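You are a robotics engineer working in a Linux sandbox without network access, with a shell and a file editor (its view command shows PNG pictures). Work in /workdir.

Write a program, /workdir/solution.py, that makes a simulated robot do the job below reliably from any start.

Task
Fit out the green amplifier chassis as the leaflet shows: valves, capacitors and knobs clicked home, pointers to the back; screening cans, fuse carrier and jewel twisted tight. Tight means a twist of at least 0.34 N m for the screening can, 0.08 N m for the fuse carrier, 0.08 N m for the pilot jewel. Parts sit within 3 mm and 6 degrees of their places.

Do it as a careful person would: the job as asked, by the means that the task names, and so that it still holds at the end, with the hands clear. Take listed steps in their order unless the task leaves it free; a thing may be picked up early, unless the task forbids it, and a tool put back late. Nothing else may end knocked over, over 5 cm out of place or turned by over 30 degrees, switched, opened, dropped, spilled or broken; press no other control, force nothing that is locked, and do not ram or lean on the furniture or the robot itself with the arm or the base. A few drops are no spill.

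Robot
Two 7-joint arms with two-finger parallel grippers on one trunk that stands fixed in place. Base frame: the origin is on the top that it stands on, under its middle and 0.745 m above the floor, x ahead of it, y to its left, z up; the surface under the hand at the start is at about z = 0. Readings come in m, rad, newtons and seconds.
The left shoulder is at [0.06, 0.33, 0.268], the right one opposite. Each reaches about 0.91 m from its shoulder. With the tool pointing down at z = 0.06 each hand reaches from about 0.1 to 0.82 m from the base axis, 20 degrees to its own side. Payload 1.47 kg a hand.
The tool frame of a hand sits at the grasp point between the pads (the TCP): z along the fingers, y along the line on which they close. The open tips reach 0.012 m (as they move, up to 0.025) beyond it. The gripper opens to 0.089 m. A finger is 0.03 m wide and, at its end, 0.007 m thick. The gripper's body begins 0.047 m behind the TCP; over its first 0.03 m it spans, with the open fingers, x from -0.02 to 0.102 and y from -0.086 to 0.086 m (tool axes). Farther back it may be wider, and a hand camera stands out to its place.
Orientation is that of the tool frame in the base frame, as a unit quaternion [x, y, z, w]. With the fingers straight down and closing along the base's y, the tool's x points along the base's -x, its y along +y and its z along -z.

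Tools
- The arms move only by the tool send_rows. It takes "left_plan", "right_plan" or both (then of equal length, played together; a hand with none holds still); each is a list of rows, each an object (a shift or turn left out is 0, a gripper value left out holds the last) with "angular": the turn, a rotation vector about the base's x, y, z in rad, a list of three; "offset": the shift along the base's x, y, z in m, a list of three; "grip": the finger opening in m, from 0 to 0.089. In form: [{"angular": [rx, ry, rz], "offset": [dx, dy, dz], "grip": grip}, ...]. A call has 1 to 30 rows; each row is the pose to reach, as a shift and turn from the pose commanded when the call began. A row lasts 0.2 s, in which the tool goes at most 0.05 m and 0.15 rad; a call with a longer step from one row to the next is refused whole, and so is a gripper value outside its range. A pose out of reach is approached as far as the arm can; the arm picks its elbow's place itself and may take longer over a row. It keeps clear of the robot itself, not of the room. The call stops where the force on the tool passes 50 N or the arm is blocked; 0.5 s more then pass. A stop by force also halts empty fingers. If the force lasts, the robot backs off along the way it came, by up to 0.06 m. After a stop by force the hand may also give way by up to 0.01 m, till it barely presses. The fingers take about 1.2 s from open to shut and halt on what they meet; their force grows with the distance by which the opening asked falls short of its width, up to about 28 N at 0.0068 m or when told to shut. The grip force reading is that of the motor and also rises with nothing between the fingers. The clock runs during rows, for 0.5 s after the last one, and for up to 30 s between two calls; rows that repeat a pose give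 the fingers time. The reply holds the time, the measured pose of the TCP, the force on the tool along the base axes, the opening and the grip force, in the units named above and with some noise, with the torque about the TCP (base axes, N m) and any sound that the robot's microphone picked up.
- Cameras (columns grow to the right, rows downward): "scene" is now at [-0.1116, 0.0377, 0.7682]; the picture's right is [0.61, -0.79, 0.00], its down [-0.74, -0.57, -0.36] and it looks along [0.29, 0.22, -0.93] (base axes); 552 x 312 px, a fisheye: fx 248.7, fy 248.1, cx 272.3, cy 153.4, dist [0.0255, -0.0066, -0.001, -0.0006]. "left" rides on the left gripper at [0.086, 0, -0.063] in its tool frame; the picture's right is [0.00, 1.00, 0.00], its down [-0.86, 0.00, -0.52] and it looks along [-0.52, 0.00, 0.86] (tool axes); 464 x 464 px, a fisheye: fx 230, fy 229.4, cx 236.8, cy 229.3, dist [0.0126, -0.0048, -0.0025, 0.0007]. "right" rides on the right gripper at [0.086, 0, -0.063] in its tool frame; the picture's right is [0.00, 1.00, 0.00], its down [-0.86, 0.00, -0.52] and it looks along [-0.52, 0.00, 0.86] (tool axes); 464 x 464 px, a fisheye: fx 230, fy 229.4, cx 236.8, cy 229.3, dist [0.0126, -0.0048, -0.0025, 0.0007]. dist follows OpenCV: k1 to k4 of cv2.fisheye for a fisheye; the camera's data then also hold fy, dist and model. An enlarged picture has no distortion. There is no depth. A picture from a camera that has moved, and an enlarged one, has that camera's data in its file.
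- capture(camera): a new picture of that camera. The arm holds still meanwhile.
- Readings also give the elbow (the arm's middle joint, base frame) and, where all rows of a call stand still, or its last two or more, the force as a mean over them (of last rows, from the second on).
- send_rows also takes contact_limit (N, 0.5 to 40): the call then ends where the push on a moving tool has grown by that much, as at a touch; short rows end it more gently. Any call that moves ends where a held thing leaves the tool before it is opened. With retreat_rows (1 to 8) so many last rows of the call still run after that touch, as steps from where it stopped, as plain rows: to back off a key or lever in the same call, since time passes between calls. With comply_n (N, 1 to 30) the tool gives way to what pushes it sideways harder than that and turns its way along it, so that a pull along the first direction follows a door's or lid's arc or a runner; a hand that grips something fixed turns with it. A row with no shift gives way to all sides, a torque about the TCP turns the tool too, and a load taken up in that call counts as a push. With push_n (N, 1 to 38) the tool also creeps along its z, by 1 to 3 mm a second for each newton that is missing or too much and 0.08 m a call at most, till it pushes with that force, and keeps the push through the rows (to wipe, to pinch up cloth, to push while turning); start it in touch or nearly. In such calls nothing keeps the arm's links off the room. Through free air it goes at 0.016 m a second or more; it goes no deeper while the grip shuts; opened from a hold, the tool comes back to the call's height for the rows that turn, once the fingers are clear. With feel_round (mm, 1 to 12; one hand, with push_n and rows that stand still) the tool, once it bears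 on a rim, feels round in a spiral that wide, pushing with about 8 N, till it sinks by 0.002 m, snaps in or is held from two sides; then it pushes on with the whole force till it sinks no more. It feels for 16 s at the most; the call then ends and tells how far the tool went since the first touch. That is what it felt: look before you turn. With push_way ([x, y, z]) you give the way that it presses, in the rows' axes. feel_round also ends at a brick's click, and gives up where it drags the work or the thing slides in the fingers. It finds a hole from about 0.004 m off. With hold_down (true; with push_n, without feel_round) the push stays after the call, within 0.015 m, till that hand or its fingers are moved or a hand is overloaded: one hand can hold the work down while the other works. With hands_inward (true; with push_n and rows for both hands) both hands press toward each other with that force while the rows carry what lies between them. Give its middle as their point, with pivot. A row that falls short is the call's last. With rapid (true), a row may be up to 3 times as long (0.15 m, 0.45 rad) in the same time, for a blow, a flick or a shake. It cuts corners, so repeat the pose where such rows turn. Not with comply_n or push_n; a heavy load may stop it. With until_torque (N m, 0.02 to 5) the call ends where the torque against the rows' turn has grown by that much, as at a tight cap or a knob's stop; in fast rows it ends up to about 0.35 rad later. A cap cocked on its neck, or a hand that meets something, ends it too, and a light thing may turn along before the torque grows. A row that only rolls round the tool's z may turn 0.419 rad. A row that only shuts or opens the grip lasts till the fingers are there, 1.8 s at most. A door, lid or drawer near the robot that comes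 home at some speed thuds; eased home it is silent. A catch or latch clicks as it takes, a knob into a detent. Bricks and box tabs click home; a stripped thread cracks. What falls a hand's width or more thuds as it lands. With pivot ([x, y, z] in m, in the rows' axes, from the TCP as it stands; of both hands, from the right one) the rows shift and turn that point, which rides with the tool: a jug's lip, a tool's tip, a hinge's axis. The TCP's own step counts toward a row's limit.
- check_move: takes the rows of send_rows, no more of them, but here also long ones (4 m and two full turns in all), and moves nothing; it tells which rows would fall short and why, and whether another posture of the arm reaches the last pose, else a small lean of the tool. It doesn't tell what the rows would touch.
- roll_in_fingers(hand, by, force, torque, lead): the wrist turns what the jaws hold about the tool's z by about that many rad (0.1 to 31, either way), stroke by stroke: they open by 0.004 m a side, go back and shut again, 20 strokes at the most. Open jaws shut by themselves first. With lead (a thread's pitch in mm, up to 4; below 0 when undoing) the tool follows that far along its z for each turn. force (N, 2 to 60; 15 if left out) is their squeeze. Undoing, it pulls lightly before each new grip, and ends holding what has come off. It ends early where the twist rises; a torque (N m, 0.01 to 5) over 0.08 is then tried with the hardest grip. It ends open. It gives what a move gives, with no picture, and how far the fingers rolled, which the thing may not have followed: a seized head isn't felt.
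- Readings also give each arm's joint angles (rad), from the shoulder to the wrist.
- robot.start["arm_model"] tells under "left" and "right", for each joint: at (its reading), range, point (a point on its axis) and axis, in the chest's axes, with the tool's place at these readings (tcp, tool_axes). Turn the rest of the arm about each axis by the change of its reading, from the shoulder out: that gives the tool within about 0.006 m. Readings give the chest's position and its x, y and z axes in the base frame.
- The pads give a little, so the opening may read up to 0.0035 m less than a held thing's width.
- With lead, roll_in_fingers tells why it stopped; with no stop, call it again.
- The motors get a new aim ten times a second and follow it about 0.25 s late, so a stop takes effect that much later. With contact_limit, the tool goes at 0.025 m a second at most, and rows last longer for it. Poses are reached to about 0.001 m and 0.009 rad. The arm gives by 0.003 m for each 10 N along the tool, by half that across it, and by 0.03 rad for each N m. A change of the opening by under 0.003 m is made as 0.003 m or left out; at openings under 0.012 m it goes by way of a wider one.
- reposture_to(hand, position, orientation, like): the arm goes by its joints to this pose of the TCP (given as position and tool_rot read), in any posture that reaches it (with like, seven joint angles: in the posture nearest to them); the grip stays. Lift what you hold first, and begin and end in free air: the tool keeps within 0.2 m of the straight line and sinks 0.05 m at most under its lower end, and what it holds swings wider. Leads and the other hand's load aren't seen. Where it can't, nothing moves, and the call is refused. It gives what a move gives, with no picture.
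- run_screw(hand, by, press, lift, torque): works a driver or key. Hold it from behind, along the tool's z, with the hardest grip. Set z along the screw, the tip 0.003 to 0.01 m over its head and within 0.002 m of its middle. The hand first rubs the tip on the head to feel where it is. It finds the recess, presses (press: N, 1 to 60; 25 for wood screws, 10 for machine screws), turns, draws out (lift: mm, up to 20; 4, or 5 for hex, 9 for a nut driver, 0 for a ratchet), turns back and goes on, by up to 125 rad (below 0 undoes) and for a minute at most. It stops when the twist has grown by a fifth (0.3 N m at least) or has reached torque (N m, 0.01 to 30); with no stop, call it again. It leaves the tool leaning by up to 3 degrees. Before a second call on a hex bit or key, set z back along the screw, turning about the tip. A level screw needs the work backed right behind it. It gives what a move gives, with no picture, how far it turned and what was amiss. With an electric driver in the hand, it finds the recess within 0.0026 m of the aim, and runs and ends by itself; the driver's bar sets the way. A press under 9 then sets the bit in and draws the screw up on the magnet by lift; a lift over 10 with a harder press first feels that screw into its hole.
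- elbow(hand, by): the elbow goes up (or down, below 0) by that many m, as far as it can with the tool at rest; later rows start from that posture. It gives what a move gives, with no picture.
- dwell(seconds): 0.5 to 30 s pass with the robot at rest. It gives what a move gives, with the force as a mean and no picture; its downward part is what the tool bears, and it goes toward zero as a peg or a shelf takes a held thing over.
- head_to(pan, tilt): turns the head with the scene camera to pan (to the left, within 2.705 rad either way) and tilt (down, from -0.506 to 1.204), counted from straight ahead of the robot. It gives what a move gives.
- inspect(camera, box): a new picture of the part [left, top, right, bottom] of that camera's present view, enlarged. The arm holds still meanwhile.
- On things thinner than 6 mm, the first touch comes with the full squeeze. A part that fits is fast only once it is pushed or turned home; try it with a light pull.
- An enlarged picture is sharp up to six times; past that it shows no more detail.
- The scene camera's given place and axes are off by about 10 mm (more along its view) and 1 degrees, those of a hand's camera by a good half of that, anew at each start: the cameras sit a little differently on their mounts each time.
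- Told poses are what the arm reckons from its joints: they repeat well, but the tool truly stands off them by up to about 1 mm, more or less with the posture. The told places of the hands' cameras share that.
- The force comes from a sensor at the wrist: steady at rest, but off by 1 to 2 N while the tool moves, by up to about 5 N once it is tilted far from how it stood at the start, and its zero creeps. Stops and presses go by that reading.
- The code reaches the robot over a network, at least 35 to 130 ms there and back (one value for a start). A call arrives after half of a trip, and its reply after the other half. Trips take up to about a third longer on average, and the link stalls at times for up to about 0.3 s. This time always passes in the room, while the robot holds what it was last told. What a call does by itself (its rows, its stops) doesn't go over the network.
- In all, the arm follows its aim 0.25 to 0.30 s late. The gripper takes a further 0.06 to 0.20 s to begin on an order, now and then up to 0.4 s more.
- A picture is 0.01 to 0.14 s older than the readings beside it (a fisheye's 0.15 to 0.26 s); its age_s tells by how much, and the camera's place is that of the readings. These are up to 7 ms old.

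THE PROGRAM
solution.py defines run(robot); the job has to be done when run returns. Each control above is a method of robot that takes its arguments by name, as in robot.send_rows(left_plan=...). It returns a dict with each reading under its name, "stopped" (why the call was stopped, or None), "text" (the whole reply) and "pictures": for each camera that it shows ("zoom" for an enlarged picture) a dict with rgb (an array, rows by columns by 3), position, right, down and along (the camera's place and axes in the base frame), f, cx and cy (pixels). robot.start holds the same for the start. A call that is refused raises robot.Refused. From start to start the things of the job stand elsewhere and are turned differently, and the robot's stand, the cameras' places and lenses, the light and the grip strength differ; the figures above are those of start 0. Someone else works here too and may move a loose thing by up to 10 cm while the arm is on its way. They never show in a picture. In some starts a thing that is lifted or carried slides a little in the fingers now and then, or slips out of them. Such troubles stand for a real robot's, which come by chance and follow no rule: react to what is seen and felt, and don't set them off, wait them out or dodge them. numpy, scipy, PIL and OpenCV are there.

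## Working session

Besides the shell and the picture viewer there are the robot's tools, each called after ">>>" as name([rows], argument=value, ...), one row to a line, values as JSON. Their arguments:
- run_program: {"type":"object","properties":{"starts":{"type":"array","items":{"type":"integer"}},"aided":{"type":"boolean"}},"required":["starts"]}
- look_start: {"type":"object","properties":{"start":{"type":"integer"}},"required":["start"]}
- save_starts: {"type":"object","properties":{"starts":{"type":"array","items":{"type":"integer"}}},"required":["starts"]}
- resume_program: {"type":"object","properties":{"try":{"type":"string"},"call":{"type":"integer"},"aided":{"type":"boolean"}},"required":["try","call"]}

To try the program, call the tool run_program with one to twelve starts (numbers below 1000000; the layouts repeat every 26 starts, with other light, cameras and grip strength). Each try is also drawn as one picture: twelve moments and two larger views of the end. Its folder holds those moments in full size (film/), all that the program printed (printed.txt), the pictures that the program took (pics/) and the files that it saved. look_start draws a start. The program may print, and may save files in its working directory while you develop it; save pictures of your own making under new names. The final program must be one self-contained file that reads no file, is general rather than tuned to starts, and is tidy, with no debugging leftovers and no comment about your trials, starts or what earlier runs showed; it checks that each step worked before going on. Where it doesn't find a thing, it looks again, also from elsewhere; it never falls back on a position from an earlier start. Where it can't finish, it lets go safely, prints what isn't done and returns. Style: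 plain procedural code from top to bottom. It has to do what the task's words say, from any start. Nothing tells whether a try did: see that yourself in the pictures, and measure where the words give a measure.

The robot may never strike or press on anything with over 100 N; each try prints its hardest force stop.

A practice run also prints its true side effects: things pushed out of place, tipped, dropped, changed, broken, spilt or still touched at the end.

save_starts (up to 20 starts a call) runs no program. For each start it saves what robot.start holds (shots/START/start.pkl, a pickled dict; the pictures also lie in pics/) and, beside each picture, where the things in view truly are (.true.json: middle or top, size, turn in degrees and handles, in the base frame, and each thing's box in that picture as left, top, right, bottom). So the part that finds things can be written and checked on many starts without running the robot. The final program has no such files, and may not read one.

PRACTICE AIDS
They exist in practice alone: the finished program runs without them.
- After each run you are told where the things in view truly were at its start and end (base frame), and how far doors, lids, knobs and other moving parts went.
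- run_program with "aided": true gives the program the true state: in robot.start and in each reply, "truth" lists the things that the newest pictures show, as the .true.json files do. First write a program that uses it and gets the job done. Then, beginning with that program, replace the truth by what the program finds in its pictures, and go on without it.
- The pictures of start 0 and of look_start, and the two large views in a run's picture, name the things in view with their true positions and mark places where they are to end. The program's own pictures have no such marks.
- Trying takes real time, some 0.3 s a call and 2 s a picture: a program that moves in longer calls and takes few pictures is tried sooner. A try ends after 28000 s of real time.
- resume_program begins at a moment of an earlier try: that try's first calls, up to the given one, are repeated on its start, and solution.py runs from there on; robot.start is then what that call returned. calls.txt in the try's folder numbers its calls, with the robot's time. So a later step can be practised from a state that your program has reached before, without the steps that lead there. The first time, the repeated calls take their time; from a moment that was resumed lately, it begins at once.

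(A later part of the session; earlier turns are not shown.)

```bash
cd /workdir; ls; wc -l dev/src/*.py; cat dev/build.sh
```

```text
dev
pics
runs
shots
solution.py
start0
    70 dev/src/a_base.py
   101 dev/src/b_arm.py
   111 dev/src/c_world.py
   193 dev/src/d_motion.py
   109 dev/src/e_camera.py
   132 dev/src/f_bench.py
    95 dev/src/g_parts.py
   283 dev/src/h_vision.py
   238 dev/src/i_plan.py
   176 dev/src/j_stock.py
   217 dev/src/k_work.py
    71 dev/src/l_twist.py
   112 dev/src/m_main.py
    63 dev/src/z_dev.py
  1971 total
#!/bin/bash
cd /workdir; cat dev/src/[a-y]_*.py dev/src/z_dev.py "$@" > solution.py; python3 -c "import ast;ast.parse(open('solution.py').read())"
```

```bash
cd /workdir; cat dev/src/a_base.py dev/src/b_arm.py dev/src/c_world.py
```

```text
"""Fit out the green amplifier chassis.

The program finds the chassis, calibrates the hand cameras on its sockets and surveys the bench.
Then it takes the parts in the leaflet's order: it looks at each from close by, stands it up if it
lies, brings it over its place and pushes or twists it home. All lengths are in metres unless a
table says mm. The bench frame has its origin on the table under the middle of the chassis, x along
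the row of sockets towards the small ones and y to the back.
"""
import cv2
import numpy as np
from scipy.optimize import least_squares
from scipy.sparse.csgraph import dijkstra
from scipy.spatial.transform import Rotation

MM = 0.001
UP = np.array([0.0, 0.0, 1.0])
HANDS = ('left', 'right')
NOW = {}        # the robot and its latest readings
BENCH = {}      # the bench frame and the fixed solids round it
PARTS = []      # the parts as last seen, loose or fitted
HELD = {}       # hand -> the part in it, with its pose in the tool frame
MOUNTS = {}     # hand -> where its camera sits, and the correction to that
BARRED = []     # tool poses that the arm failed to reach or to work from
RANDOM = np.random.default_rng(1)


# ---------------------------------------------------------------- geometry

def vec(*values):
    return np.array(values, float)


def unit(v):
    return v / np.maximum(np.linalg.norm(v, axis=-1, keepdims=True), 1e-12)


def turn(vector):
    return Rotation.from_rotvec(vector).as_matrix()


def turn_between(start, end):
    return Rotation.from_matrix(end @ start.T).as_rotvec()


def about_z(angle):
    c, s, o = np.cos(angle), np.sin(angle), np.zeros(np.shape(angle))
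    return np.stack([c, -s, o, s, c, o, o, o, o + 1], -1).reshape(np.shape(angle) + (3, 3))


def about_y(angle):
    c, s, o = np.cos(angle), np.sin(angle), np.zeros(np.shape(angle))
    return np.stack([c, o, s, o, o + 1, o, -s, o, c], -1).reshape(np.shape(angle) + (3, 3))


def frame(z, x=(1.0, 0.02, 0.01)):
    """Axes with this z, and with their x as near to the given one as can be."""
    z = unit(np.asarray(z, float))
    x = unit(x - z * np.dot(z, x))
    return np.stack([x, np.cross(z, x), z], -1)


def on_bench(x, y, z):
    """The base-frame point for bench coordinates in mm."""
    return BENCH['origin'] + BENCH['axes'] @ vec(x, y, z) * MM


def in_bench(points):
    return (points - BENCH['origin']) @ BENCH['axes'] / MM


# ---------------------------------------------------------------- the arms

UPPER_ARM, FOREARM, WRIST = vec(0.0525, 0, 0.293), vec(-0.0775, 0, 0.3425), vec(-0.076, 0, 0.2468)
SHOULDER = {'left': vec(0.06, 0.33, 0.268), 'right': vec(0.06, -0.33, 0.268)}
JOINT_SIGN = {'left': vec(-1, 1, -1, 1, -1, 1, -1), 'right': np.ones(7)}
JOINT_LOW = vec(-2.9, -1.9, -2.9, 0.05, -2.9, -1.5, -2.9)
JOINT_HIGH = vec(2.9, 1.9, 2.9, 3.05, 2.9, 2.4, 2.9)
JOINT_WEIGHT = vec(1, 1, 1, 1, 0.8, 0.8, 0.6)


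def forward(hand, joints):
    """Tool position and axes, elbow, wrist and the forearm's direction for one or many postures."""
    q = np.moveaxis(joints * JOINT_SIGN[hand], -1, 0)
    upper = about_z(q[0]) @ about_y(q[1]) @ about_z(q[2])
    fore = upper @ about_y(q[3])
    last = fore @ about_z(q[4]) @ about_y(q[5])
    elbow = SHOULDER[hand] + upper @ UPPER_ARM
    wrist = elbow + fore @ FOREARM
    return wrist + last @ WRIST, last @ about_z(q[6] + np.pi), elbow, wrist, fore[..., 2]


def within_limits(joints):
    return ((joints > JOINT_LOW) & (joints < JOINT_HIGH)).all(-1)


def postures(hand, position, axes, count=90):
    """The postures that reach a tool pose, sampled over the last joint."""
    q7 = np.tile(np.linspace(-2.85, 2.85, count), 2)
    last = axes @ about_z(-q7 - np.pi)
    span = position - last @ WRIST - SHOULDER[hand]
    a, b = np.linalg.norm(UPPER_ARM), np.linalg.norm(FOREARM)
    bend = ((span ** 2).sum(1) - a * a - b * b) / (2 * a * b)
    q4 = np.arccos(bend.clip(-1, 1)) + np.arctan2(*UPPER_ARM[::2]) - np.arctan2(*FOREARM[::2])
    local = about_y(-q4) @ UPPER_ARM + FOREARM
    u, v = (span * last[:, :, 0]).sum(1), (span * last[:, :, 2]).sum(1)
    share = local[:, 2] / np.hypot(u, v)
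    good = (np.abs(bend) < 0.985) & (np.abs(share) < 1)
    angle = np.arctan2(u, v) + np.repeat([1, -1], count) * np.arccos(share.clip(-1, 1))
    z = np.sin(angle)[:, None] * last[:, :, 0] + np.cos(angle)[:, None] * last[:, :, 2]
    x = (span - local[:, 2:] * z) / local[:, :1]
    fore = np.stack([x, np.cross(z, x), z], -1)
    y = np.einsum('nji,nj->ni', fore, last[:, :, 1])
    q5, q6 = np.arctan2(-y[:, 0], y[:, 1]), (2 - angle) % (2 * np.pi) - 2
    upper = fore @ about_y(-q4)
    found = []
    for s in (1, -1):
        q1 = np.arctan2(s * upper[:, 1, 2], s * upper[:, 0, 2])
        q3 = np.arctan2(s * upper[:, 2, 1], -s * upper[:, 2, 0])
        q = np.c_[q1, s * np.arccos(upper[:, 2, 2].clip(-1, 1)), q3, q4, q5, q6, q7] * JOINT_SIGN[hand]
        found.append(q[good & within_limits(q)])
    return np.vstack(found)


def awkwardness(hand, joints):
    """Low for a posture with the elbow up and the joints well inside their ranges."""
    room = np.minimum(joints - JOINT_LOW, JOINT_HIGH - joints)
    return (4 * (0.57 - forward(hand, joints)[2][..., 2]) + 0.15 * joints[..., 2] ** 2
            + 0.12 * joints[..., 4] ** 2 + 0.05 * joints[..., 0] ** 2 + 2 * (0.2 - room).clip(0).sum(-1))


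def follow(hand, joints, position, axes):
    """The posture in which the arm arrives when rows lead it to a pose nearby, or None."""
    for _ in range(25):
        p, r = forward(hand, joints + np.vstack([np.zeros(7), 1e-5 * np.eye(7)]))[:2]
        error = np.r_[position - p[0], 0.3 * turn_between(r[0], axes)]
        if np.linalg.norm(error) < 3e-4:
            return joints if within_limits(joints) else None
        spin = (r[1:] @ r[0].T)[:, [2, 0, 1], [1, 2, 0]]
        slope = np.c_[p[1:] - p[0], 0.3 * spin].T / 1e-5
        step = slope.T @ np.linalg.solve(slope @ slope.T + 1e-4 * np.eye(6), error)
        joints = joints + step * min(1.0, 0.25 / np.abs(step).max())
    return None


def fingertip(gap):
    """How far the fingertips reach beyond the TCP at this opening."""
    return np.sqrt(0.055 ** 2 - (gap / 2 - 0.0089) ** 2) - 0.030


def hand_balls(gap):
    """The gripper as balls (x, y, z, radius) in the tool frame."""
    tip, half = fingertip(gap) / MM, gap / 2 / MM
    balls = [(0, 0, -130, 39), (0, 0, -165, 42), (-44, 0, -100, 24), (88, 0, -83, 27), (55, 0, -112, 14)]
    for s in (1, -1):
        balls += [(x, s * (half + y), tip, 0) for x in (-15, -5, 5, 15) for y in (0, 6)]
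        balls += [(x, s * (half + 3.5), tip - z, 3.5) for x in (-11.5, 11.5) for z in (7, 16, 26, 38)]
        balls += [(x, s * (half + 5.5), tip - z, 5.5) for x in (-4, 4) for z in (14, 25)]
        balls += [(0, s * (half + 10), -20, 11), (0, s * (half + 20), -38, 14), (0, s * (half + 30), -57, 16),
                  (0, s * 32, -70, 24), (0, s * 11, -70, 24), (0, s * 24, -100, 31), (0, s * 40, -165, 18)]
    return np.array(balls) * MM


def arm_balls(hand, joints):
    """The arm from the flange back to the elbow, as centres (..., n, 3) and radii."""
    position, axes, elbow, wrist, along = forward(hand, joints)
    centres = [position - back * axes[..., 2] for back in (0.205, 0.25)]
    centres += [wrist - back * along for back in (0, 0.07, 0.14, 0.21, 0.28)]
    centres += [elbow, elbow + 0.25 * (SHOULDER[hand] - elbow)]
    return np.stack(centres, -2), vec(50, 55, 70, 62, 56, 58, 66, 82, 68) * MM


# ---------------------------------------------------------------- the room

BOARD_TOP = 12
BOXES = {                                   # bench mm: x, y and z from and to
    'board': (-401, 400, -160, 120, 0, BOARD_TOP),
    'label': (-381, -271, -158, -137, 0, BOARD_TOP + 0.1),
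    'chassis': (-160, 160, -85, 85, 0, 62),
    'transformer': (-151, -80, 28, 83, 0, 124),
    'choke': (76, 138, 32, 79, 0, 112),
    'rack': (-322, -200, -105, 92, 0, 27),
    'block': (324, 365, -95, -53, 0, 32),
    'cloth': (-700, -446, -380, -64, 0, 60),
    'back wall': (-900, 1300, 378, 600, 0, 1500),
    'side wall': (-900, -715, -600, 600, 0, 1500),
    'cabinet': (790, 1300, -100, 600, 0, 300),
}
PLACES = {                                  # bench mm: x, y, and the radius and top of the fitting there
    'knob': [(x, -62, 5, 77) for x in (128, 80, 32, -16)],
    'jewel': [(-73, -62, 10, 82)],
    'fuse': [(-129, -62, 9.5, 82)],
    'capacitor': [(-36, 52, 21.5, 80), (19, 52, 21.5, 80)],
    'small valve': [(x, -8, 11.5, 77) for x in (39, 85, 131)],
    'can': [(x, -8, 11.5, 77) for x in (39, 85, 131)],
    'footed valve': [(x, -8, 16.5, 77) for x in (-16, -71, -126)],
}
BROWN_SOCKET = PLACES['footed valve'][2]


def box(x0, x1, y0, y1, z0, z1):
    middle = on_bench((x0 + x1) / 2, (y0 + y1) / 2, (z0 + z1) / 2)
    return middle, BENCH['axes'], vec(x1 - x0, y1 - y0, z1 - z0) * MM / 2


def rod(start, end, radius):
    return (start + end) / 2, frame(end - start), vec(radius, np.linalg.norm(end - start) / 2)


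def leaflet(x, y, yaw, doubt):
    """The leaning leaflet, shifted and turned from its usual stand, and widened by the doubt in that."""
    axes = about_z(BENCH['yaw'] + yaw) @ turn([-0.51, 0, 0])
    return on_bench(x, 183 + y, 0) + axes @ vec(0, 0, 150) * MM, axes, vec(210 + doubt, 2, 165) * MM


def set_bench(origin, yaw):
    """Lay the fixed solids out round the chassis. A solid is its middle, its axes and its half sizes."""
    BENCH.update(origin=origin, yaw=yaw, axes=about_z(yaw))
    solids = {name: box(*limits) for name, limits in BOXES.items()}
    for x, y, radius, top in {place for places in PLACES.values() for place in places}:
        solids[x, y] = rod(on_bench(x, y, 60), on_bench(x, y, top), radius * MM)
    solids['leaflet'] = leaflet(0, -30, 0, 100)
    solids['poster'] = box(-260, 260, 325, 400, 0, 370)
    solids['pole foot'] = rod(vec(0, 0, 0), vec(0, 0, 0.04), 0.053)
    solids['pole neck'] = rod(vec(0, 0, 0), vec(0, 0, 0.12), 0.042)
    solids['bracket'] = (vec(-0.022, 0.003, 0.115), np.eye(3), vec(0.112, 0.033, 0.018))
    solids['pole'] = rod(vec(0.01, 0.005, 0.1), vec(-0.03, 0.005, 0.7), 0.028)
    solids['head'] = rod(vec(-0.06, 0, 0.66), vec(-0.06, 0, 0.9), 0.12)
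    for hand, top in SHOULDER.items():
        solids[hand, 'foot'] = rod(top * (1, 1, 0), top * (1, 1, 0.06), 0.064)
        solids[hand, 'column'] = rod(top * (1, 1, 0), top, 0.056)
        solids[hand, 'shoulder'] = rod(top - 0.075 * UP, top + 0.07 * UP, 0.095)
    BENCH['solids'] = solids


def distance(points, solid):
    middle, axes, half = solid
    x, y, z = np.abs(axes.T @ (points - middle).T)
    x, y = (x - half[0], y - half[1]) if len(half) == 3 else (np.hypot(x, y) - half[0], -1.0)
    z = z - half[-1]
    outside = np.sqrt(np.maximum(x, 0) ** 2 + np.maximum(y, 0) ** 2 + np.maximum(z, 0) ** 2)
    return outside + np.minimum(np.maximum(np.maximum(x, y), z), 0)


def clearance(centres, radii, solids, far=0.04):
    """The room between sets of balls (..., n, 3) and the table or the solids, up to far."""
    flat = centres.reshape(-1, 3)
    radius = np.broadcast_to(radii, centres.shape[:-1]).ravel()
    room = np.minimum(flat[:, 2] - radius, far)
    low, high = (np.ascontiguousarray(flat.T) + side * (radius + far) for side in (-1, 1))
    middles, axes, halves = (np.array(values) for values in zip(*[(m, a, (h[0], h[-2], h[-1])) for m, a, h in solids]))
    extents = (np.abs(axes) * halves[:, None]).sum(-1)
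    starts, ends = middles - extents, middles + extents
    for k in np.flatnonzero(((low.min(1) < ends) & (high.max(1) > starts)).all(1)):
        near = np.flatnonzero(((low < ends[k, :, None]) & (high > starts[k, :, None])).all(0))
        if len(near):
            room[near] = np.minimum(room[near], distance(flat[near], solids[k]) - radius[near])
    return room.reshape(centres.shape[:-1]).min(-1)


def obstacles(hand, but=()):
    """All that this hand must keep clear of, the other arm included."""
    other = HANDS[hand == 'left']
    position, axes, elbow, wrist, _ = forward(other, joints_of(other))
    solids = [solid for name, solid in BENCH['solids'].items() if not any(name is b or name == b for b in but)]
    solids += [rod(position + 0.03 * axes[:, 2], position - 0.3 * axes[:, 2], 0.11),
               rod(wrist, elbow, 0.11), rod(elbow, SHOULDER[other], 0.085)]
    return solids + [solid for part in PARTS if not any(part is b for b in but) for solid in part_solids(part)]


def arm_room(hand, joints, balls, solids):
    """The clearance of the arm and of the balls at its tool, for postures (n, 7)."""
    position, axes, elbow = forward(hand, joints)[:3]
    at_tool = position[:, None] + balls[:, :3] @ axes.transpose(0, 2, 1)
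    on_arm, radii = arm_balls(hand, joints)
    outer = np.concatenate([at_tool, on_arm[:, :3]], 1) - SHOULDER[hand]
    upper = (elbow - SHOULDER[hand])[:, None]
    share = ((outer * upper).sum(-1) / (upper ** 2).sum(-1)).clip(0, 1)
    own = np.linalg.norm(outer - share[..., None] * upper, axis=-1) - np.r_[balls[:, 3], radii[:3]] - 0.065
    room = clearance(np.concatenate([at_tool, on_arm], 1), np.r_[balls[:, 3], radii], solids)
    return np.minimum(room, own.min(-1))
```

```bash
cd /workdir; cat dev/src/d_motion.py
```

```text
# ---------------------------------------------------------------- motion

PARKED = {'left': vec(-1.5, -0.2, 0, 1.9, 0, 1.4, 1.5), 'right': vec(0.25, -0.8, 0, 2.12, 0, 1.82, -1.9)}


def call(name, **arguments):
    reply = getattr(NOW['robot'], name)(**arguments)
    NOW.update(reply)
    return reply


def joints_of(hand):
    return np.array(NOW[hand + '_joint angles'], float)


def pose_of(hand):
    return np.array(NOW[hand + '_position'], float), Rotation.from_quat(NOW[hand + '_tool_rot']).as_matrix()


def gap_of(hand):
    return NOW[hand + '_finger_gap']


def send(hand, rows, **options):
    return call('send_rows', **{hand + '_plan': rows}, **options)


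def set_grip(hand, gap):
    return send(hand, [{'grip': float(gap)}])


def slide(hand, position, axes=None, step=0.035, **options):
    """Move the tool along a straight line. True if it got there."""
    while True:
        here, now = pose_of(hand)
        shift, spin = position - here, np.zeros(3) if axes is None else turn_between(now, axes)
        count = max(1, int(np.ceil(max(np.linalg.norm(shift) / step, np.linalg.norm(spin) / 0.13))))
        rows = [{'offset': (shift * k / count).tolist(), 'angular': (spin * k / count).tolist()}
                for k in range(1, min(count, 30) + 1)]
        stopped = send(hand, rows, **options)['stopped']
        if stopped or count <= 30 or np.linalg.norm(pose_of(hand)[0] - here) < 0.01:
            return apart(pose_of(hand), (position, now if axes is None else axes)) < 0.003


def apart(one, other):
    """How far two tool poses are from each other, a radian counting as 5 cm."""
    return np.linalg.norm(one[0] - other[0]) + 0.05 * np.linalg.norm(turn_between(one[1], other[1]))


def tool_balls(hand):
    """The gripper as it is now, with the part that it holds."""
    balls = hand_balls(gap_of(hand))
    return np.vstack([balls, part_balls(HELD[hand])]) if hand in HELD else balls


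def swing_is_clear(hand, start, end, balls, solids, margins):
    """Whether the straight way in joint space is clear, and stays near the tool's straight line."""
    share = np.linspace(0, 1, int(np.abs(end - start).max() / 0.035) + 3)[:, None]
    joints = start + share * (end - start)
    way = forward(hand, joints)[0]
    if np.linalg.norm(way - way[0] - share * (way[-1] - way[0]), axis=1).max() > 0.15:
        return False
    if way[:, 2].min() < min(way[0, 2], way[-1, 2]) - 0.035:
        return False
    gone = [np.linalg.norm(way - way[k], axis=1) + 0.1 * np.abs(joints - joints[k]).max(1) for k in (0, -1)]
    needed = np.minimum(0.02, np.minimum(margins[0] + 0.1 * gone[0], margins[1] + 0.1 * gone[1]) - 0.003)
    return bool((arm_room(hand, joints, balls, solids) > needed).all())


def handy_postures(hand, start, goal):
    """Postures that are likely to help on the way: lifted off both ends, and upright in between."""
    found = []
    for joints in (start, goal):
        position, axes = forward(hand, joints)[:2]
        inward = unit(SHOULDER[hand] - position) * (1, 1, 0)
        for shift in (0.07 * UP, 0.16 * UP, 0.1 * UP + 0.08 * inward, 0.1 * UP - 0.1 * inward, -0.1 * axes[:, 2]):
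            found.append(follow(hand, joints, position + shift, axes))
    for share in (0, 0.25, 0.5, 0.75, 1):
        q = start + share * (goal - start)
        found += [vec(q[0] + q[2], lean, 0, bend, 0, np.pi - lean - bend, q[6])
                  for lean, bend in ((-0.1, 2.0), (-0.4, 2.1), (0.2, 1.6))]
        found += list(q + (0, -0.2, 0, -0.2, 0, 0, 0) + 0.4 * RANDOM.standard_normal((6, 7)))
    return [q for q in found if q is not None and within_limits(q)]


def explore(hand, start, goal, balls, solids):
    """Postures that link two ends by short, clear swings, found by growing a random tree from each."""
    trees = [[(q, arm_room(hand, q[None], balls, solids)[0], [q])] for q in (start, goal)]

    def grow(tree, target):
        near, margin, way = min(tree, key=lambda node: (((node[0] - target) * JOINT_WEIGHT) ** 2).sum())
        while np.abs(target - near).max() > 1e-6:
            q = near + (target - near) * min(1, 0.3 / np.abs(target - near).max())
            room = arm_room(hand, q[None], balls, solids)[0]
            x, y, z = in_bench(forward(hand, q)[0])
            if (room < min(0.012, margin) or y < -350 or abs(x) > 600 or z > 600
                    or not swing_is_clear(hand, near, q, balls, solids, (margin, room))):
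                return near, way, False
            near, margin, way = q, room, way + [q]
            tree.append((near, margin, way))
        return near, way, True

    for k in range(600):
        one, other = trees[k % 2], trees[1 - k % 2]
        target = one[RANDOM.integers(len(one))][0] + 0.5 * RANDOM.standard_normal(7)
        tip, way, _ = grow(one, target.clip(JOINT_LOW + 0.02, JOINT_HIGH - 0.02))
        _, rest, met = grow(other, tip)
        if met:
            return way[1:] + rest[1:-1]
    return []


def shortest_way(hand, nodes, balls, solids, least):
    """The shortest chain of clear swings from the first posture to the second, by way of those of the
    others that have the least room; or None."""
    nodes = np.array(nodes)
    room = arm_room(hand, nodes, balls, solids)
    keep = np.r_[True, True, room[2:] > least]
    nodes, room = nodes[keep], room[keep]
    change = np.abs(nodes[:, None] - nodes) * JOINT_WEIGHT
    cost, checked = change.max(-1) + 0.15 * change.sum(-1) + 0.6, set()
    for _ in range(250 if least > 0 else 2000):
        total, before = dijkstra(cost, indices=1, return_predecessors=True)
        if not np.isfinite(total[0]):
            break
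        way = [0]
        while way[-1] != 1:
            way.append(before[way[-1]])
        for a, b in zip(way, way[1:]):
            if (a, b) not in checked and not swing_is_clear(hand, nodes[a], nodes[b], balls, solids, room[[a, b]]):
                cost[a, b] = cost[b, a] = 0
                break
            checked.add((a, b))
        else:
            return list(nodes[way[1:]])
    return None


def find_way(hand, start, goal, balls, solids):
    """Postures to pass through on the way to the goal, the goal being the last; None if there is no way."""
    return (shortest_way(hand, [start, goal] + handy_postures(hand, start, goal), balls, solids, 0.012)
            or shortest_way(hand, [start, goal] + explore(hand, start, goal, balls, solids), balls, solids, -1))


def swing(hand, joints, pose=None, halvings=4):
    """Move by the joints. A swing that the robot refuses is made in halves, and a short one by rows."""
    position, axes = pose or forward(hand, joints)[:2]
    try:
        return not call('reposture_to', hand=hand, position=position.tolist(), like=joints.tolist(),
                        orientation=Rotation.from_matrix(axes).as_quat().tolist())['stopped']
    except NOW['robot'].Refused:
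        start = joints_of(hand)
    if halvings and np.abs(joints - start).max() > 0.2:
        return swing(hand, (start + joints) / 2, None, halvings - 1) and swing(hand, joints, pose, halvings - 1)
    return apart(pose_of(hand), (position, axes)) < 0.1 and slide(hand, position, axes, step=0.02, contact_limit=10)


def travel(hand, goal, pose=None):
    """Take the arm through free air to a posture, and to the exact tool pose if one is given."""
    gap = gap_of(hand)
    for effort in range(3):
        way = find_way(hand, joints_of(hand), goal, tool_balls(hand), obstacles(hand))
        if way is not None and all(swing(hand, q) for q in way[:-1]) and swing(hand, goal, pose):
            return True
        dbg('  travel failed', effort, 'no way' if way is None else len(way), joints_of(hand).round(2), goal.round(2))
        if gap_of(hand) < gap - 0.005:
            break
    return False


def take_turn(hand):
    """Park the other arm, so that this one has the bench to itself."""
    other = HANDS[hand == 'left']
    if np.linalg.norm(pose_of(other)[0] - forward(other, PARKED[other])[0]) > 0.02:
        travel(other, PARKED[other])


def best_posture(hand, position, axes, balls, solids, margin, near=None):
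    """The easiest clear posture for a tool pose, with its cost; (None, inf) if there is none."""
    options = postures(hand, position, axes)
    if len(options):
        cost = awkwardness(hand, options)
        if near is not None:
            cost = cost + 0.3 * (np.abs(options - near) * JOINT_WEIGHT).max(1)
        order = np.argsort(cost)
        order = np.r_[order[:4], order[4:40:3]]
        room = arm_room(hand, options[order], balls, solids)
        cost = np.where(room > margin, cost[order] - 15 * room + 60 * (0.028 - room).clip(0), np.inf)
        if cost.min() < 5:
            return options[order[cost.argmin()]], cost.min()
    return None, np.inf
```

```bash
cd /workdir; cat dev/src/e_camera.py dev/src/f_bench.py dev/src/g_parts.py
```

```text
# ---------------------------------------------------------------- cameras

def told_view(picture):
    view = dict(picture, eye=np.array(picture['position'], float))
    view['axes'] = np.stack([picture['right'], picture['down'], picture['along']], -1).astype(float)
    return view


def corrected(view, correction):
    return dict(view, eye=view['eye'] + view['axes'] @ correction[:3], axes=view['axes'] @ turn(correction[3:6]))


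def note_mounts(pictures):
    for hand in HANDS:
        view, (position, axes) = told_view(pictures[hand]), pose_of(hand)
        MOUNTS[hand] = dict(view, eye=axes.T @ (view['eye'] - position), axes=axes.T @ view['axes'])


def view_from(hand, position, axes):
    """The hand camera's view with the tool at this pose, without a picture."""
    mount = MOUNTS[hand]
    return dict(mount, eye=position + axes @ mount['eye'], axes=axes @ mount['axes'])


def project(view, points):
    local = (points - view['eye']) @ view['axes']
    if view.get('model') != 'fisheye':
        return local[..., :2] / local[..., 2:].clip(1e-3) * view['f'] + (view['cx'], view['cy'])
    angle = np.arctan2(np.linalg.norm(local[..., :2], axis=-1, keepdims=True), local[..., 2:])
    radius = angle * np.polyval([*view['dist'][::-1], 1], angle ** 2)
    return unit(local[..., :2]) * radius * (view['f'], view['fy']) + (view['cx'], view['cy'])


def sample(image, pixels):
    """The image's values at pixel positions (rows, columns, 2); 0 outside it."""
    pixels = pixels.astype(np.float32)
    return cv2.remap(image, pixels[..., 0], pixels[..., 1], cv2.INTER_LINEAR)


def grid(middle, axes, half, step):
    """Points (rows, columns, 3) on the plane through the middle along the first two axes."""
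    count = np.round(np.broadcast_to(half, 2) / step).astype(int)
    x, y = np.meshgrid(np.arange(-count[0], count[0] + 1) * step, np.arange(-count[1], count[1] + 1) * step)
    return middle + x[..., None] * axes[:, 0] + y[..., None] * axes[:, 1]


def photograph(hand, box=None):
    """A picture of the hand's camera, placed by the tool's pose and the calibrated mount."""
    reply = call('inspect', camera=hand, box=box) if box else call('capture', camera=hand)
    view = view_from(hand, *pose_of(hand))
    return dict(reply['pictures']['zoom' if box else hand], eye=view['eye'], axes=view['axes'],
                gripper=gripper_solids(hand))


def zoom(hand, point, half):
    """An enlarged picture of what lies within about half of the point, or None if that is out of view."""
    view = view_from(hand, *pose_of(hand))
    u, v = project(view, point)
    size = np.clip(view['f'] * half / np.linalg.norm(point - view['eye']), 20, 150)
    height, width = view['rgb'].shape[:2]
    if not (10 < u < width - 10 and 10 < v < height - 10):
        return None
    u, v = np.clip(u, size, width - size), np.clip(v, size, height - size)
    return photograph(hand, [int(u - size), int(v - size), int(u + size), int(v + size)])


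def go_and_settle(hand, joints, pose=None):
    if not travel(hand, joints, pose):
        return False
    call('dwell', seconds=0.5)
    return True


def in_sight(eyes, point, solids):
    """Whether no solid stands between each eye and the point."""
    share = np.linspace(0, 1, 40)[:, None]
    first = point + 0.025 * unit(eyes - point)
    return clearance(first[:, None] + share * (eyes - first)[:, None], 0.004 + 0.008 * (1 - share[:, 0]), solids) > 0


def viewpoints(hand, point, reach, side, but, used):
    """Postures, best first, that put the camera about this far from the point, near to this side of it
    and away from the eyes that were used before."""
    sides = [UP] + [vec(np.sin(off) * np.cos(a), np.sin(off) * np.sin(a), np.cos(off))
                    for off in np.radians([16, 32, 46, 58]) for a in np.arange(16) * np.pi / 8]
    eyes = np.array([point + reach * more * s for s in sides for more in (1, 1.3, 1.7)
                     if all(s @ unit(eye - point) < 0.93 for eye in used)])
    eyes = eyes[in_sight(eyes, point, obstacles(hand, but))]
    mount, now, options = MOUNTS[hand], pose_of(hand)[1], []
    for eye in eyes:
        cost = 3 * np.arccos(min(1, unit(eye - point) @ side)) + 1.5 * np.log(np.linalg.norm(eye - point) / reach)
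        for axes in frame(point - eye) @ about_z(np.arange(12) * np.pi / 6) @ about_y(0.12):
            position = eye - axes @ mount['eye']
            if np.linalg.norm(position - 0.25 * axes[:, 2] - SHOULDER[hand]) < 0.7:
                options.append((cost + 0.3 * np.linalg.norm(turn_between(now, axes)), position, axes))
    options.sort(key=lambda option: option[0])
    balls, solids, found = tool_balls(hand), obstacles(hand), []
    for cost, position, axes in options:
        if len(found) >= 12 or (len(found) >= 5 and cost > min(f[0] for f in found)):
            break
        if clearance(position + balls[:, :3] @ axes.T, balls[:, 3], solids) > 0.025:
            joints, ease = best_posture(hand, position, axes, balls, solids, 0.015, joints_of(hand))
            if joints is not None:
                found.append((cost + ease, joints))
    return [joints for _, joints in sorted(found, key=lambda f: f[0])]


def look_at(hand, point, reach, side=UP, but=(), used=()):
    return any(go_and_settle(hand, joints) for joints in viewpoints(hand, point, reach, side, but, used)[:5])
# ---------------------------------------------------------------- the chassis and the calibration

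SOCKETS = PLACES['footed valve'] + PLACES['small valve']


def match_chassis(view, middle, half, step, yaws):
    """Origin and yaw of the chassis, roughly, from its green top and its light sockets; or None."""
    points = grid(vec(*middle[:2], 0.066), np.eye(3), half, step)
    red, green, blue = np.log(sample(view['rgb'], project(view, points)) + np.float32(8)).transpose(2, 0, 1)
    greenness = green - (red + blue) / 2
    image = np.dstack([((greenness - np.median(greenness)) / 0.14).clip(-0.2, 1), green])
    best = (0.55, None)
    for yaw in yaws:
        x, y, _ = (grid(np.zeros(3), np.eye(3), 0.212, step) @ about_z(yaw) / MM).transpose(2, 0, 1)
        top, rim = (np.abs(x) < 160) & (np.abs(y) < 85), (np.abs(x) < 182) & (np.abs(y) < 107)
        light, dark = [np.any([np.hypot(x - s[0], y - s[1]) < 14 for s in group], 0)
                       for group in (SOCKETS[3:], SOCKETS[:3])]
        painted = top & ~light & ~dark & ~((np.abs(x) > 78) & (y > 28))
        pattern = np.dstack([painted / painted.sum() - (rim & ~top) / (rim & ~top).sum(),
                             0.2 * (light / light.sum() - dark / dark.sum())])
        _, score, _, (u, v) = cv2.minMaxLoc(cv2.matchTemplate(image, pattern.astype(np.float32), cv2.TM_CCORR))
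        if score > best[0]:
            best = (score, (points[v + len(x) // 2, u + len(x) // 2] * (1, 1, 0), yaw))
    return best[1]


def find_chassis():
    for pan, tilt in ((0.5, 1.0), (0.0, 0.9), (1.0, 0.9), (-0.5, 0.9), (0.5, 0.7)):
        call('head_to', pan=pan, tilt=tilt)
        view = told_view(call('capture', camera='scene')['pictures']['scene'])
        found = match_chassis(view, vec(0.45, 0.1), (0.55, 0.7), 0.004, np.radians(np.arange(-180, 180, 3)))
        if found:
            set_bench(*found)
            return True
    return False


def find_socket(view, place, reach):
    """Where the ring of contacts of this socket shows in the plane of its top, or None."""
    step, octal = 0.0002, place[2] > 14
    if octal:
        dots = [(8.7 * np.cos(a), 8.7 * np.sin(a), 1.6) for a in np.arange(8) * np.pi / 4]
    else:
        dots = [(6.1 * np.cos(a), 6.1 * np.sin(a), 1.05) for a in np.arange(9) * np.pi / 5] + [(0, 0, 2.8)]
    half = 0.0124 if octal else 0.009
    flat = grid(np.zeros(3), np.eye(3), half, step) / MM
    pattern = sum(((r - np.hypot(flat[..., 0] - x, flat[..., 1] - y)) / 0.4 + 0.5).clip(0, 1) for x, y, r in dots)
    middle = on_bench(place[0], place[1], place[3])
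    patch = sample(view['rgb'][..., 1], project(view, grid(middle, BENCH['axes'], half + reach, step)))
    match = cv2.matchTemplate(patch.astype(np.float32), (pattern if octal else -pattern).astype(np.float32),
                              cv2.TM_CCOEFF_NORMED)
    _, best, _, (u, v) = cv2.minMaxLoc(match)
    if best < 0.6 or min(u, v) == 0 or max(u, v) == len(match) - 1:
        return None
    return middle + BENCH['axes'] @ vec(u - len(match) // 2, v - len(match) // 2, 0) * step


def adjust(hand, sightings, slack):
    """Fit the camera's mount and the chassis to the sightings. Returns the changes and the scatter."""
    def misses(x):
        shift, turned, errors = BENCH['origin'] + x[6:9], about_z(BENCH['yaw'] + x[9]), []
        for view, direction, place in sightings:
            view = corrected(view, x)
            local = (shift + turned @ vec(place[0], place[1], place[3]) * MM - view['eye']) @ view['axes']
            errors.append(np.cross(local, direction) / 0.0003)
        return np.r_[np.ravel(errors), x / np.r_[np.repeat([0.006, 0.012], 3), slack]]
    fit = least_squares(misses, np.zeros(10), loss='soft_l1', x_scale=0.01)
    return fit.x, 0.0003 * np.median(np.abs(fit.fun[:-10]))


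def calibrate(hand):
    """Look at the sockets from several sides to correct the camera's mount; the first hand also
    settles the bench frame."""
    first, sightings, views = not BENCH.get('exact'), [], 0
    for yaw, lean, height, x, y in ((1.6, 0.1, 0.3, 0, -10), (1.6, 0, 0.15, 85, -40), (0.1, 0, 0.16, 100, -20),
                                    (-1.5, 0, 0.16, -40, 10), (-1.5, 0, 0.26, 60, 0), (-3.0, 0, 0.16, 40, -20),
                                    (0.1, 0, 0.16, -30, -20), (-3.0, 0.5, 0.22, -100, -20), (-1.5, 0, 0.16, 100, 10),
                                    (0.8, 0.5, 0.2, 130, 70), (-0.8, 0.5, 0.2, 150, -70), (0, 0.6, 0.2, 220, 0),
                                    (2.4, 0, 0.16, 70, -30), (-2.3, 0, 0.16, 70, 10)):
        axes = about_z(BENCH['yaw'] + yaw) @ about_y(np.pi - lean)
        position = on_bench(x, y, 76) + height * UP - axes @ MOUNTS[hand]['eye']
        joints, _ = best_posture(hand, position, axes, tool_balls(hand), obstacles(hand), 0.015, joints_of(hand))
        if joints is None or not go_and_settle(hand, joints):
            continue
        if first and not sightings:
            yaws = BENCH['yaw'] + np.radians(np.arange(-6, 7))
            set_bench(*match_chassis(photograph(hand), BENCH['origin'], 0.27, 0.002, yaws)
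                      or (BENCH['origin'], BENCH['yaw']))
        for group in (SOCKETS[:3], SOCKETS[3:]):
            view = zoom(hand, on_bench(np.mean([place[0] for place in group]), -8, 77), 0.075)
            for place in group if view else ():
                seen = find_socket(view, place, 0.02)
                if seen is not None:
                    sightings.append((view, unit((seen - view['eye']) @ view['axes']), place))
        views += 1
        if views >= (7 if first else 4) and len(sightings) >= 3.5 * views:
            break
    if len(sightings) < 8:
        return False
    change, scatter = adjust(hand, sightings, (0.05, 0.05, 0.0003, 0.1) if first else (2e-4, 2e-4, 2e-4, 5e-4))
    if scatter > 0.0007:
        return False
    MOUNTS[hand] = dict(corrected(MOUNTS[hand], change), exact=True)
    if first:
        set_bench(BENCH['origin'] + change[6:9], BENCH['yaw'] + change[9])
        BENCH['exact'] = True
    return True


def find_leaflet(views):
    """Place the leaflet by the step in brightness along its foot and its sides. False if it does not show."""
    def contrast(stands, edge, inward):
        solids = [leaflet(*stand, 0) for stand in stands]
        middles, axes, steps = np.array([s[0] for s in solids]), np.array([s[1] for s in solids]), []
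        for view in views:
            inner, outer = (sample(blur(view['rgb'][..., 0], 0.7), project(
                view, middles[:, None] + (edge + side * inward) @ axes.transpose(0, 2, 1) * MM)) for side in (4, -4))
            steps.append(np.log((inner + 8) / (outer + 8)).clip(-0.1, 0.4) * (outer > 35) * (inner > 35))
        scores = np.max(steps, 0).mean(1) + np.mean(steps, (0, 2))
        return stands[scores.argmax()], scores.max()

    foot = np.array([(x, 0, -150) for x in range(-120, 121, 6)])
    sides = np.array([(x, 0, z) for x in (-210, 210) for z in range(-145, 0, 6)])
    (_, y, yaw), found = contrast([(0, y, yaw) for y in range(-40, 41) for yaw in np.arange(-20, 21) * 0.008], foot, UP)
    stand, seen = contrast([(x, y + x * np.tan(yaw), yaw) for x in range(-130, 131)], sides, -sides * (1 / 210, 0, 0))
    if min(found, seen) > 0.25:
        middle, axes, half = BENCH['solids']['leaflet'] = leaflet(*stand, 3)
        level = frame(UP, axes[:, 0])
        BENCH['solids']['leaflet foot'] = (middle * (1, 1, 0) + 0.015 * level[:, 1], level, vec(half[0], 0.088, 0.003))
    return min(found, seen) > 0.25


# ---------------------------------------------------------------- the parts

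def turned(*profile):
    """The corners of a body of revolution, from (radius, height) pairs in mm."""
    ring = about_z(np.arange(24) * np.pi / 12)[:, :, 0]
    return np.vstack([radius * ring + height * UP for radius, height in profile]) * MM


def prism(low, high, *half_outline):
    return np.array([(x, side * y, z) for x, y in half_outline for side in (1, -1) for z in (low, high)]) * MM


# A part's own frame has its origin in the middle of its underside, z up, and x along a knob's pointer.
# Its shape is a stack of convex pieces, each of one material.
SHAPES = {
    'knob': [('cream', turned((11.4, 0), (11.4, 5.5))),
             ('cream', prism(5.5, 21, (-12, 6.4), (5.3, 6.4), (16.7, 0.8))),
             ('line', prism(21, 21.1, (0, 0.8), (15.5, 0.8)))],
    'jewel': [('mirror', turned((11.3, 0), (11.3, 14))), ('metal', turned((11.3, 14), (11.3, 14.1))),
              ('red', turned((9.2, 14.1), (8, 18), (5, 21.3), (1, 22.7)))],
    'fuse': [('metal', turned((3, 0), (3, 10.7))), ('black', turned((3.7, 10.7), (3.7, 18))),
             ('black', turned((11.5, 18), (11.5, 30.3), (10, 31.3)))],
    'capacitor': [('blue', turned((16, 0), (17.3, 1.4), (17.3, 68.6), (16, 70))),
                  ('disc', turned((13.5, 70), (13.5, 70.1)))],
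    'small valve': [('pins', turned((6.5, 0), (6.5, 6))),
                    ('glass', turned((9, 6), (10.4, 8), (10.4, 47), (9, 51.5), (6, 54.6), (2, 56)))],
    'can': [('mirror', turned((14.6, 0), (14.6, 0.1))), ('metal', turned((14.6, 0.1), (14.6, 69.4))),
            ('mirror', turned((14.6, 69.4), (14.6, 69.5)))],
    'footed valve': [('pins', turned((3.8, 0), (9.8, 2), (9.8, 12.5))), ('foot', turned((16.2, 12.5), (16.2, 40))),
                     ('glass', turned((15.1, 40), (15.1, 77), (13.5, 82.5), (9.5, 87.3), (3, 90)))],
}
HULLS = {                                   # mm: radius and heights of the cylinders that hold a part
    'knob': [(11.5, 0, 5.5), (6, 5.5, 21)], 'jewel': [(11.4, 0, 15), (8, 15, 23)], 'fuse': [(3.7, 0, 18), (11.7, 18, 31.3)],
    'capacitor': [(17.5, 0, 70)], 'small valve': [(6.5, 0, 6), (10.5, 6, 56)], 'can': [(14.8, 0, 69.5)],
    'footed valve': [(10, 0, 12.5), (16.2, 12.5, 90)],
}
RACK_HOLES = {'small valve': [(-223.5, y, 21) for y in (-75, -5, 65)],      # bench mm of the underside
              'footed valve': [(-291.5, y, 15) for y in (-75, -5, 65)]}


def height_of(kind):
    return HULLS[kind][-1][2] * MM


def middle_of(part):
    return part['at'] + part['axes'][:, 2] * height_of(part['kind']) / 2


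def placed(kind, middle, axes):
    return {'kind': kind, 'at': middle - axes[:, 2] * height_of(kind) / 2, 'axes': axes}


def corners_of(part):
    return part['at'] + np.vstack([corners for _, corners in SHAPES[part['kind']]]) @ part['axes'].T


def part_solids(part):
    at, axes = part['at'], part['axes']
    solids = [(at + axes[:, 2] * (low + high) / 2 * MM, axes, vec(radius, (high - low) / 2) * MM)
              for radius, low, high in HULLS[part['kind']]]
    if part['kind'] == 'knob':
        solids.append((at + axes @ vec(2.4, 0, 13.3) * MM, axes, vec(14.4, 6.4, 7.7) * MM))
    return solids


def part_balls(part):
    """The part as a set of small balls on its outside."""
    balls = []
    for radius, low, high in HULLS[part['kind']]:
        heights = np.linspace(low + 2, high - 2, int((high - low) / 14) + 2)
        balls += [turned(*[(radius - 2, z) for z in heights])[::3]]
    if part['kind'] == 'knob':
        balls += [prism(8, 19, (-10, 4.4), (14.7, 0))]
    centres = part['at'] + np.vstack(balls) @ part['axes'].T
    return np.c_[centres, np.full(len(centres), 0.002)]


def floor_under(point):
    """The height of the table, the board, the rack or the chassis under this point."""
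    x, y, _ = in_bench(point)
    tops = [z1 for x0, x1, y0, y1, _, z1 in (BOXES[name] for name in ('board', 'rack', 'chassis'))
            if x0 < x < x1 and y0 < y < y1]
    return max(tops, default=0) * MM


def rest_turns(kind, count):
    """The ways in which a loose part can lie or stand, in so many headings."""
    yaws = about_z(np.arange(count) * 2 * np.pi / count)
    if kind == 'knob':
        return [yaw @ turn([lean, 0, 0]) for lean in (0, 1.8, -1.8, np.pi) for yaw in yaws[::2]]
    leans = {'fuse': (np.pi / 2, 1.15), 'jewel': (np.pi / 2, 2.29)}.get(kind, (np.pi / 2,))
    lying = [yaw @ about_y(lean) for lean in leans for yaw in yaws]
    return lying + ([] if 'valve' in kind else [np.eye(3), about_y(np.pi)])
```

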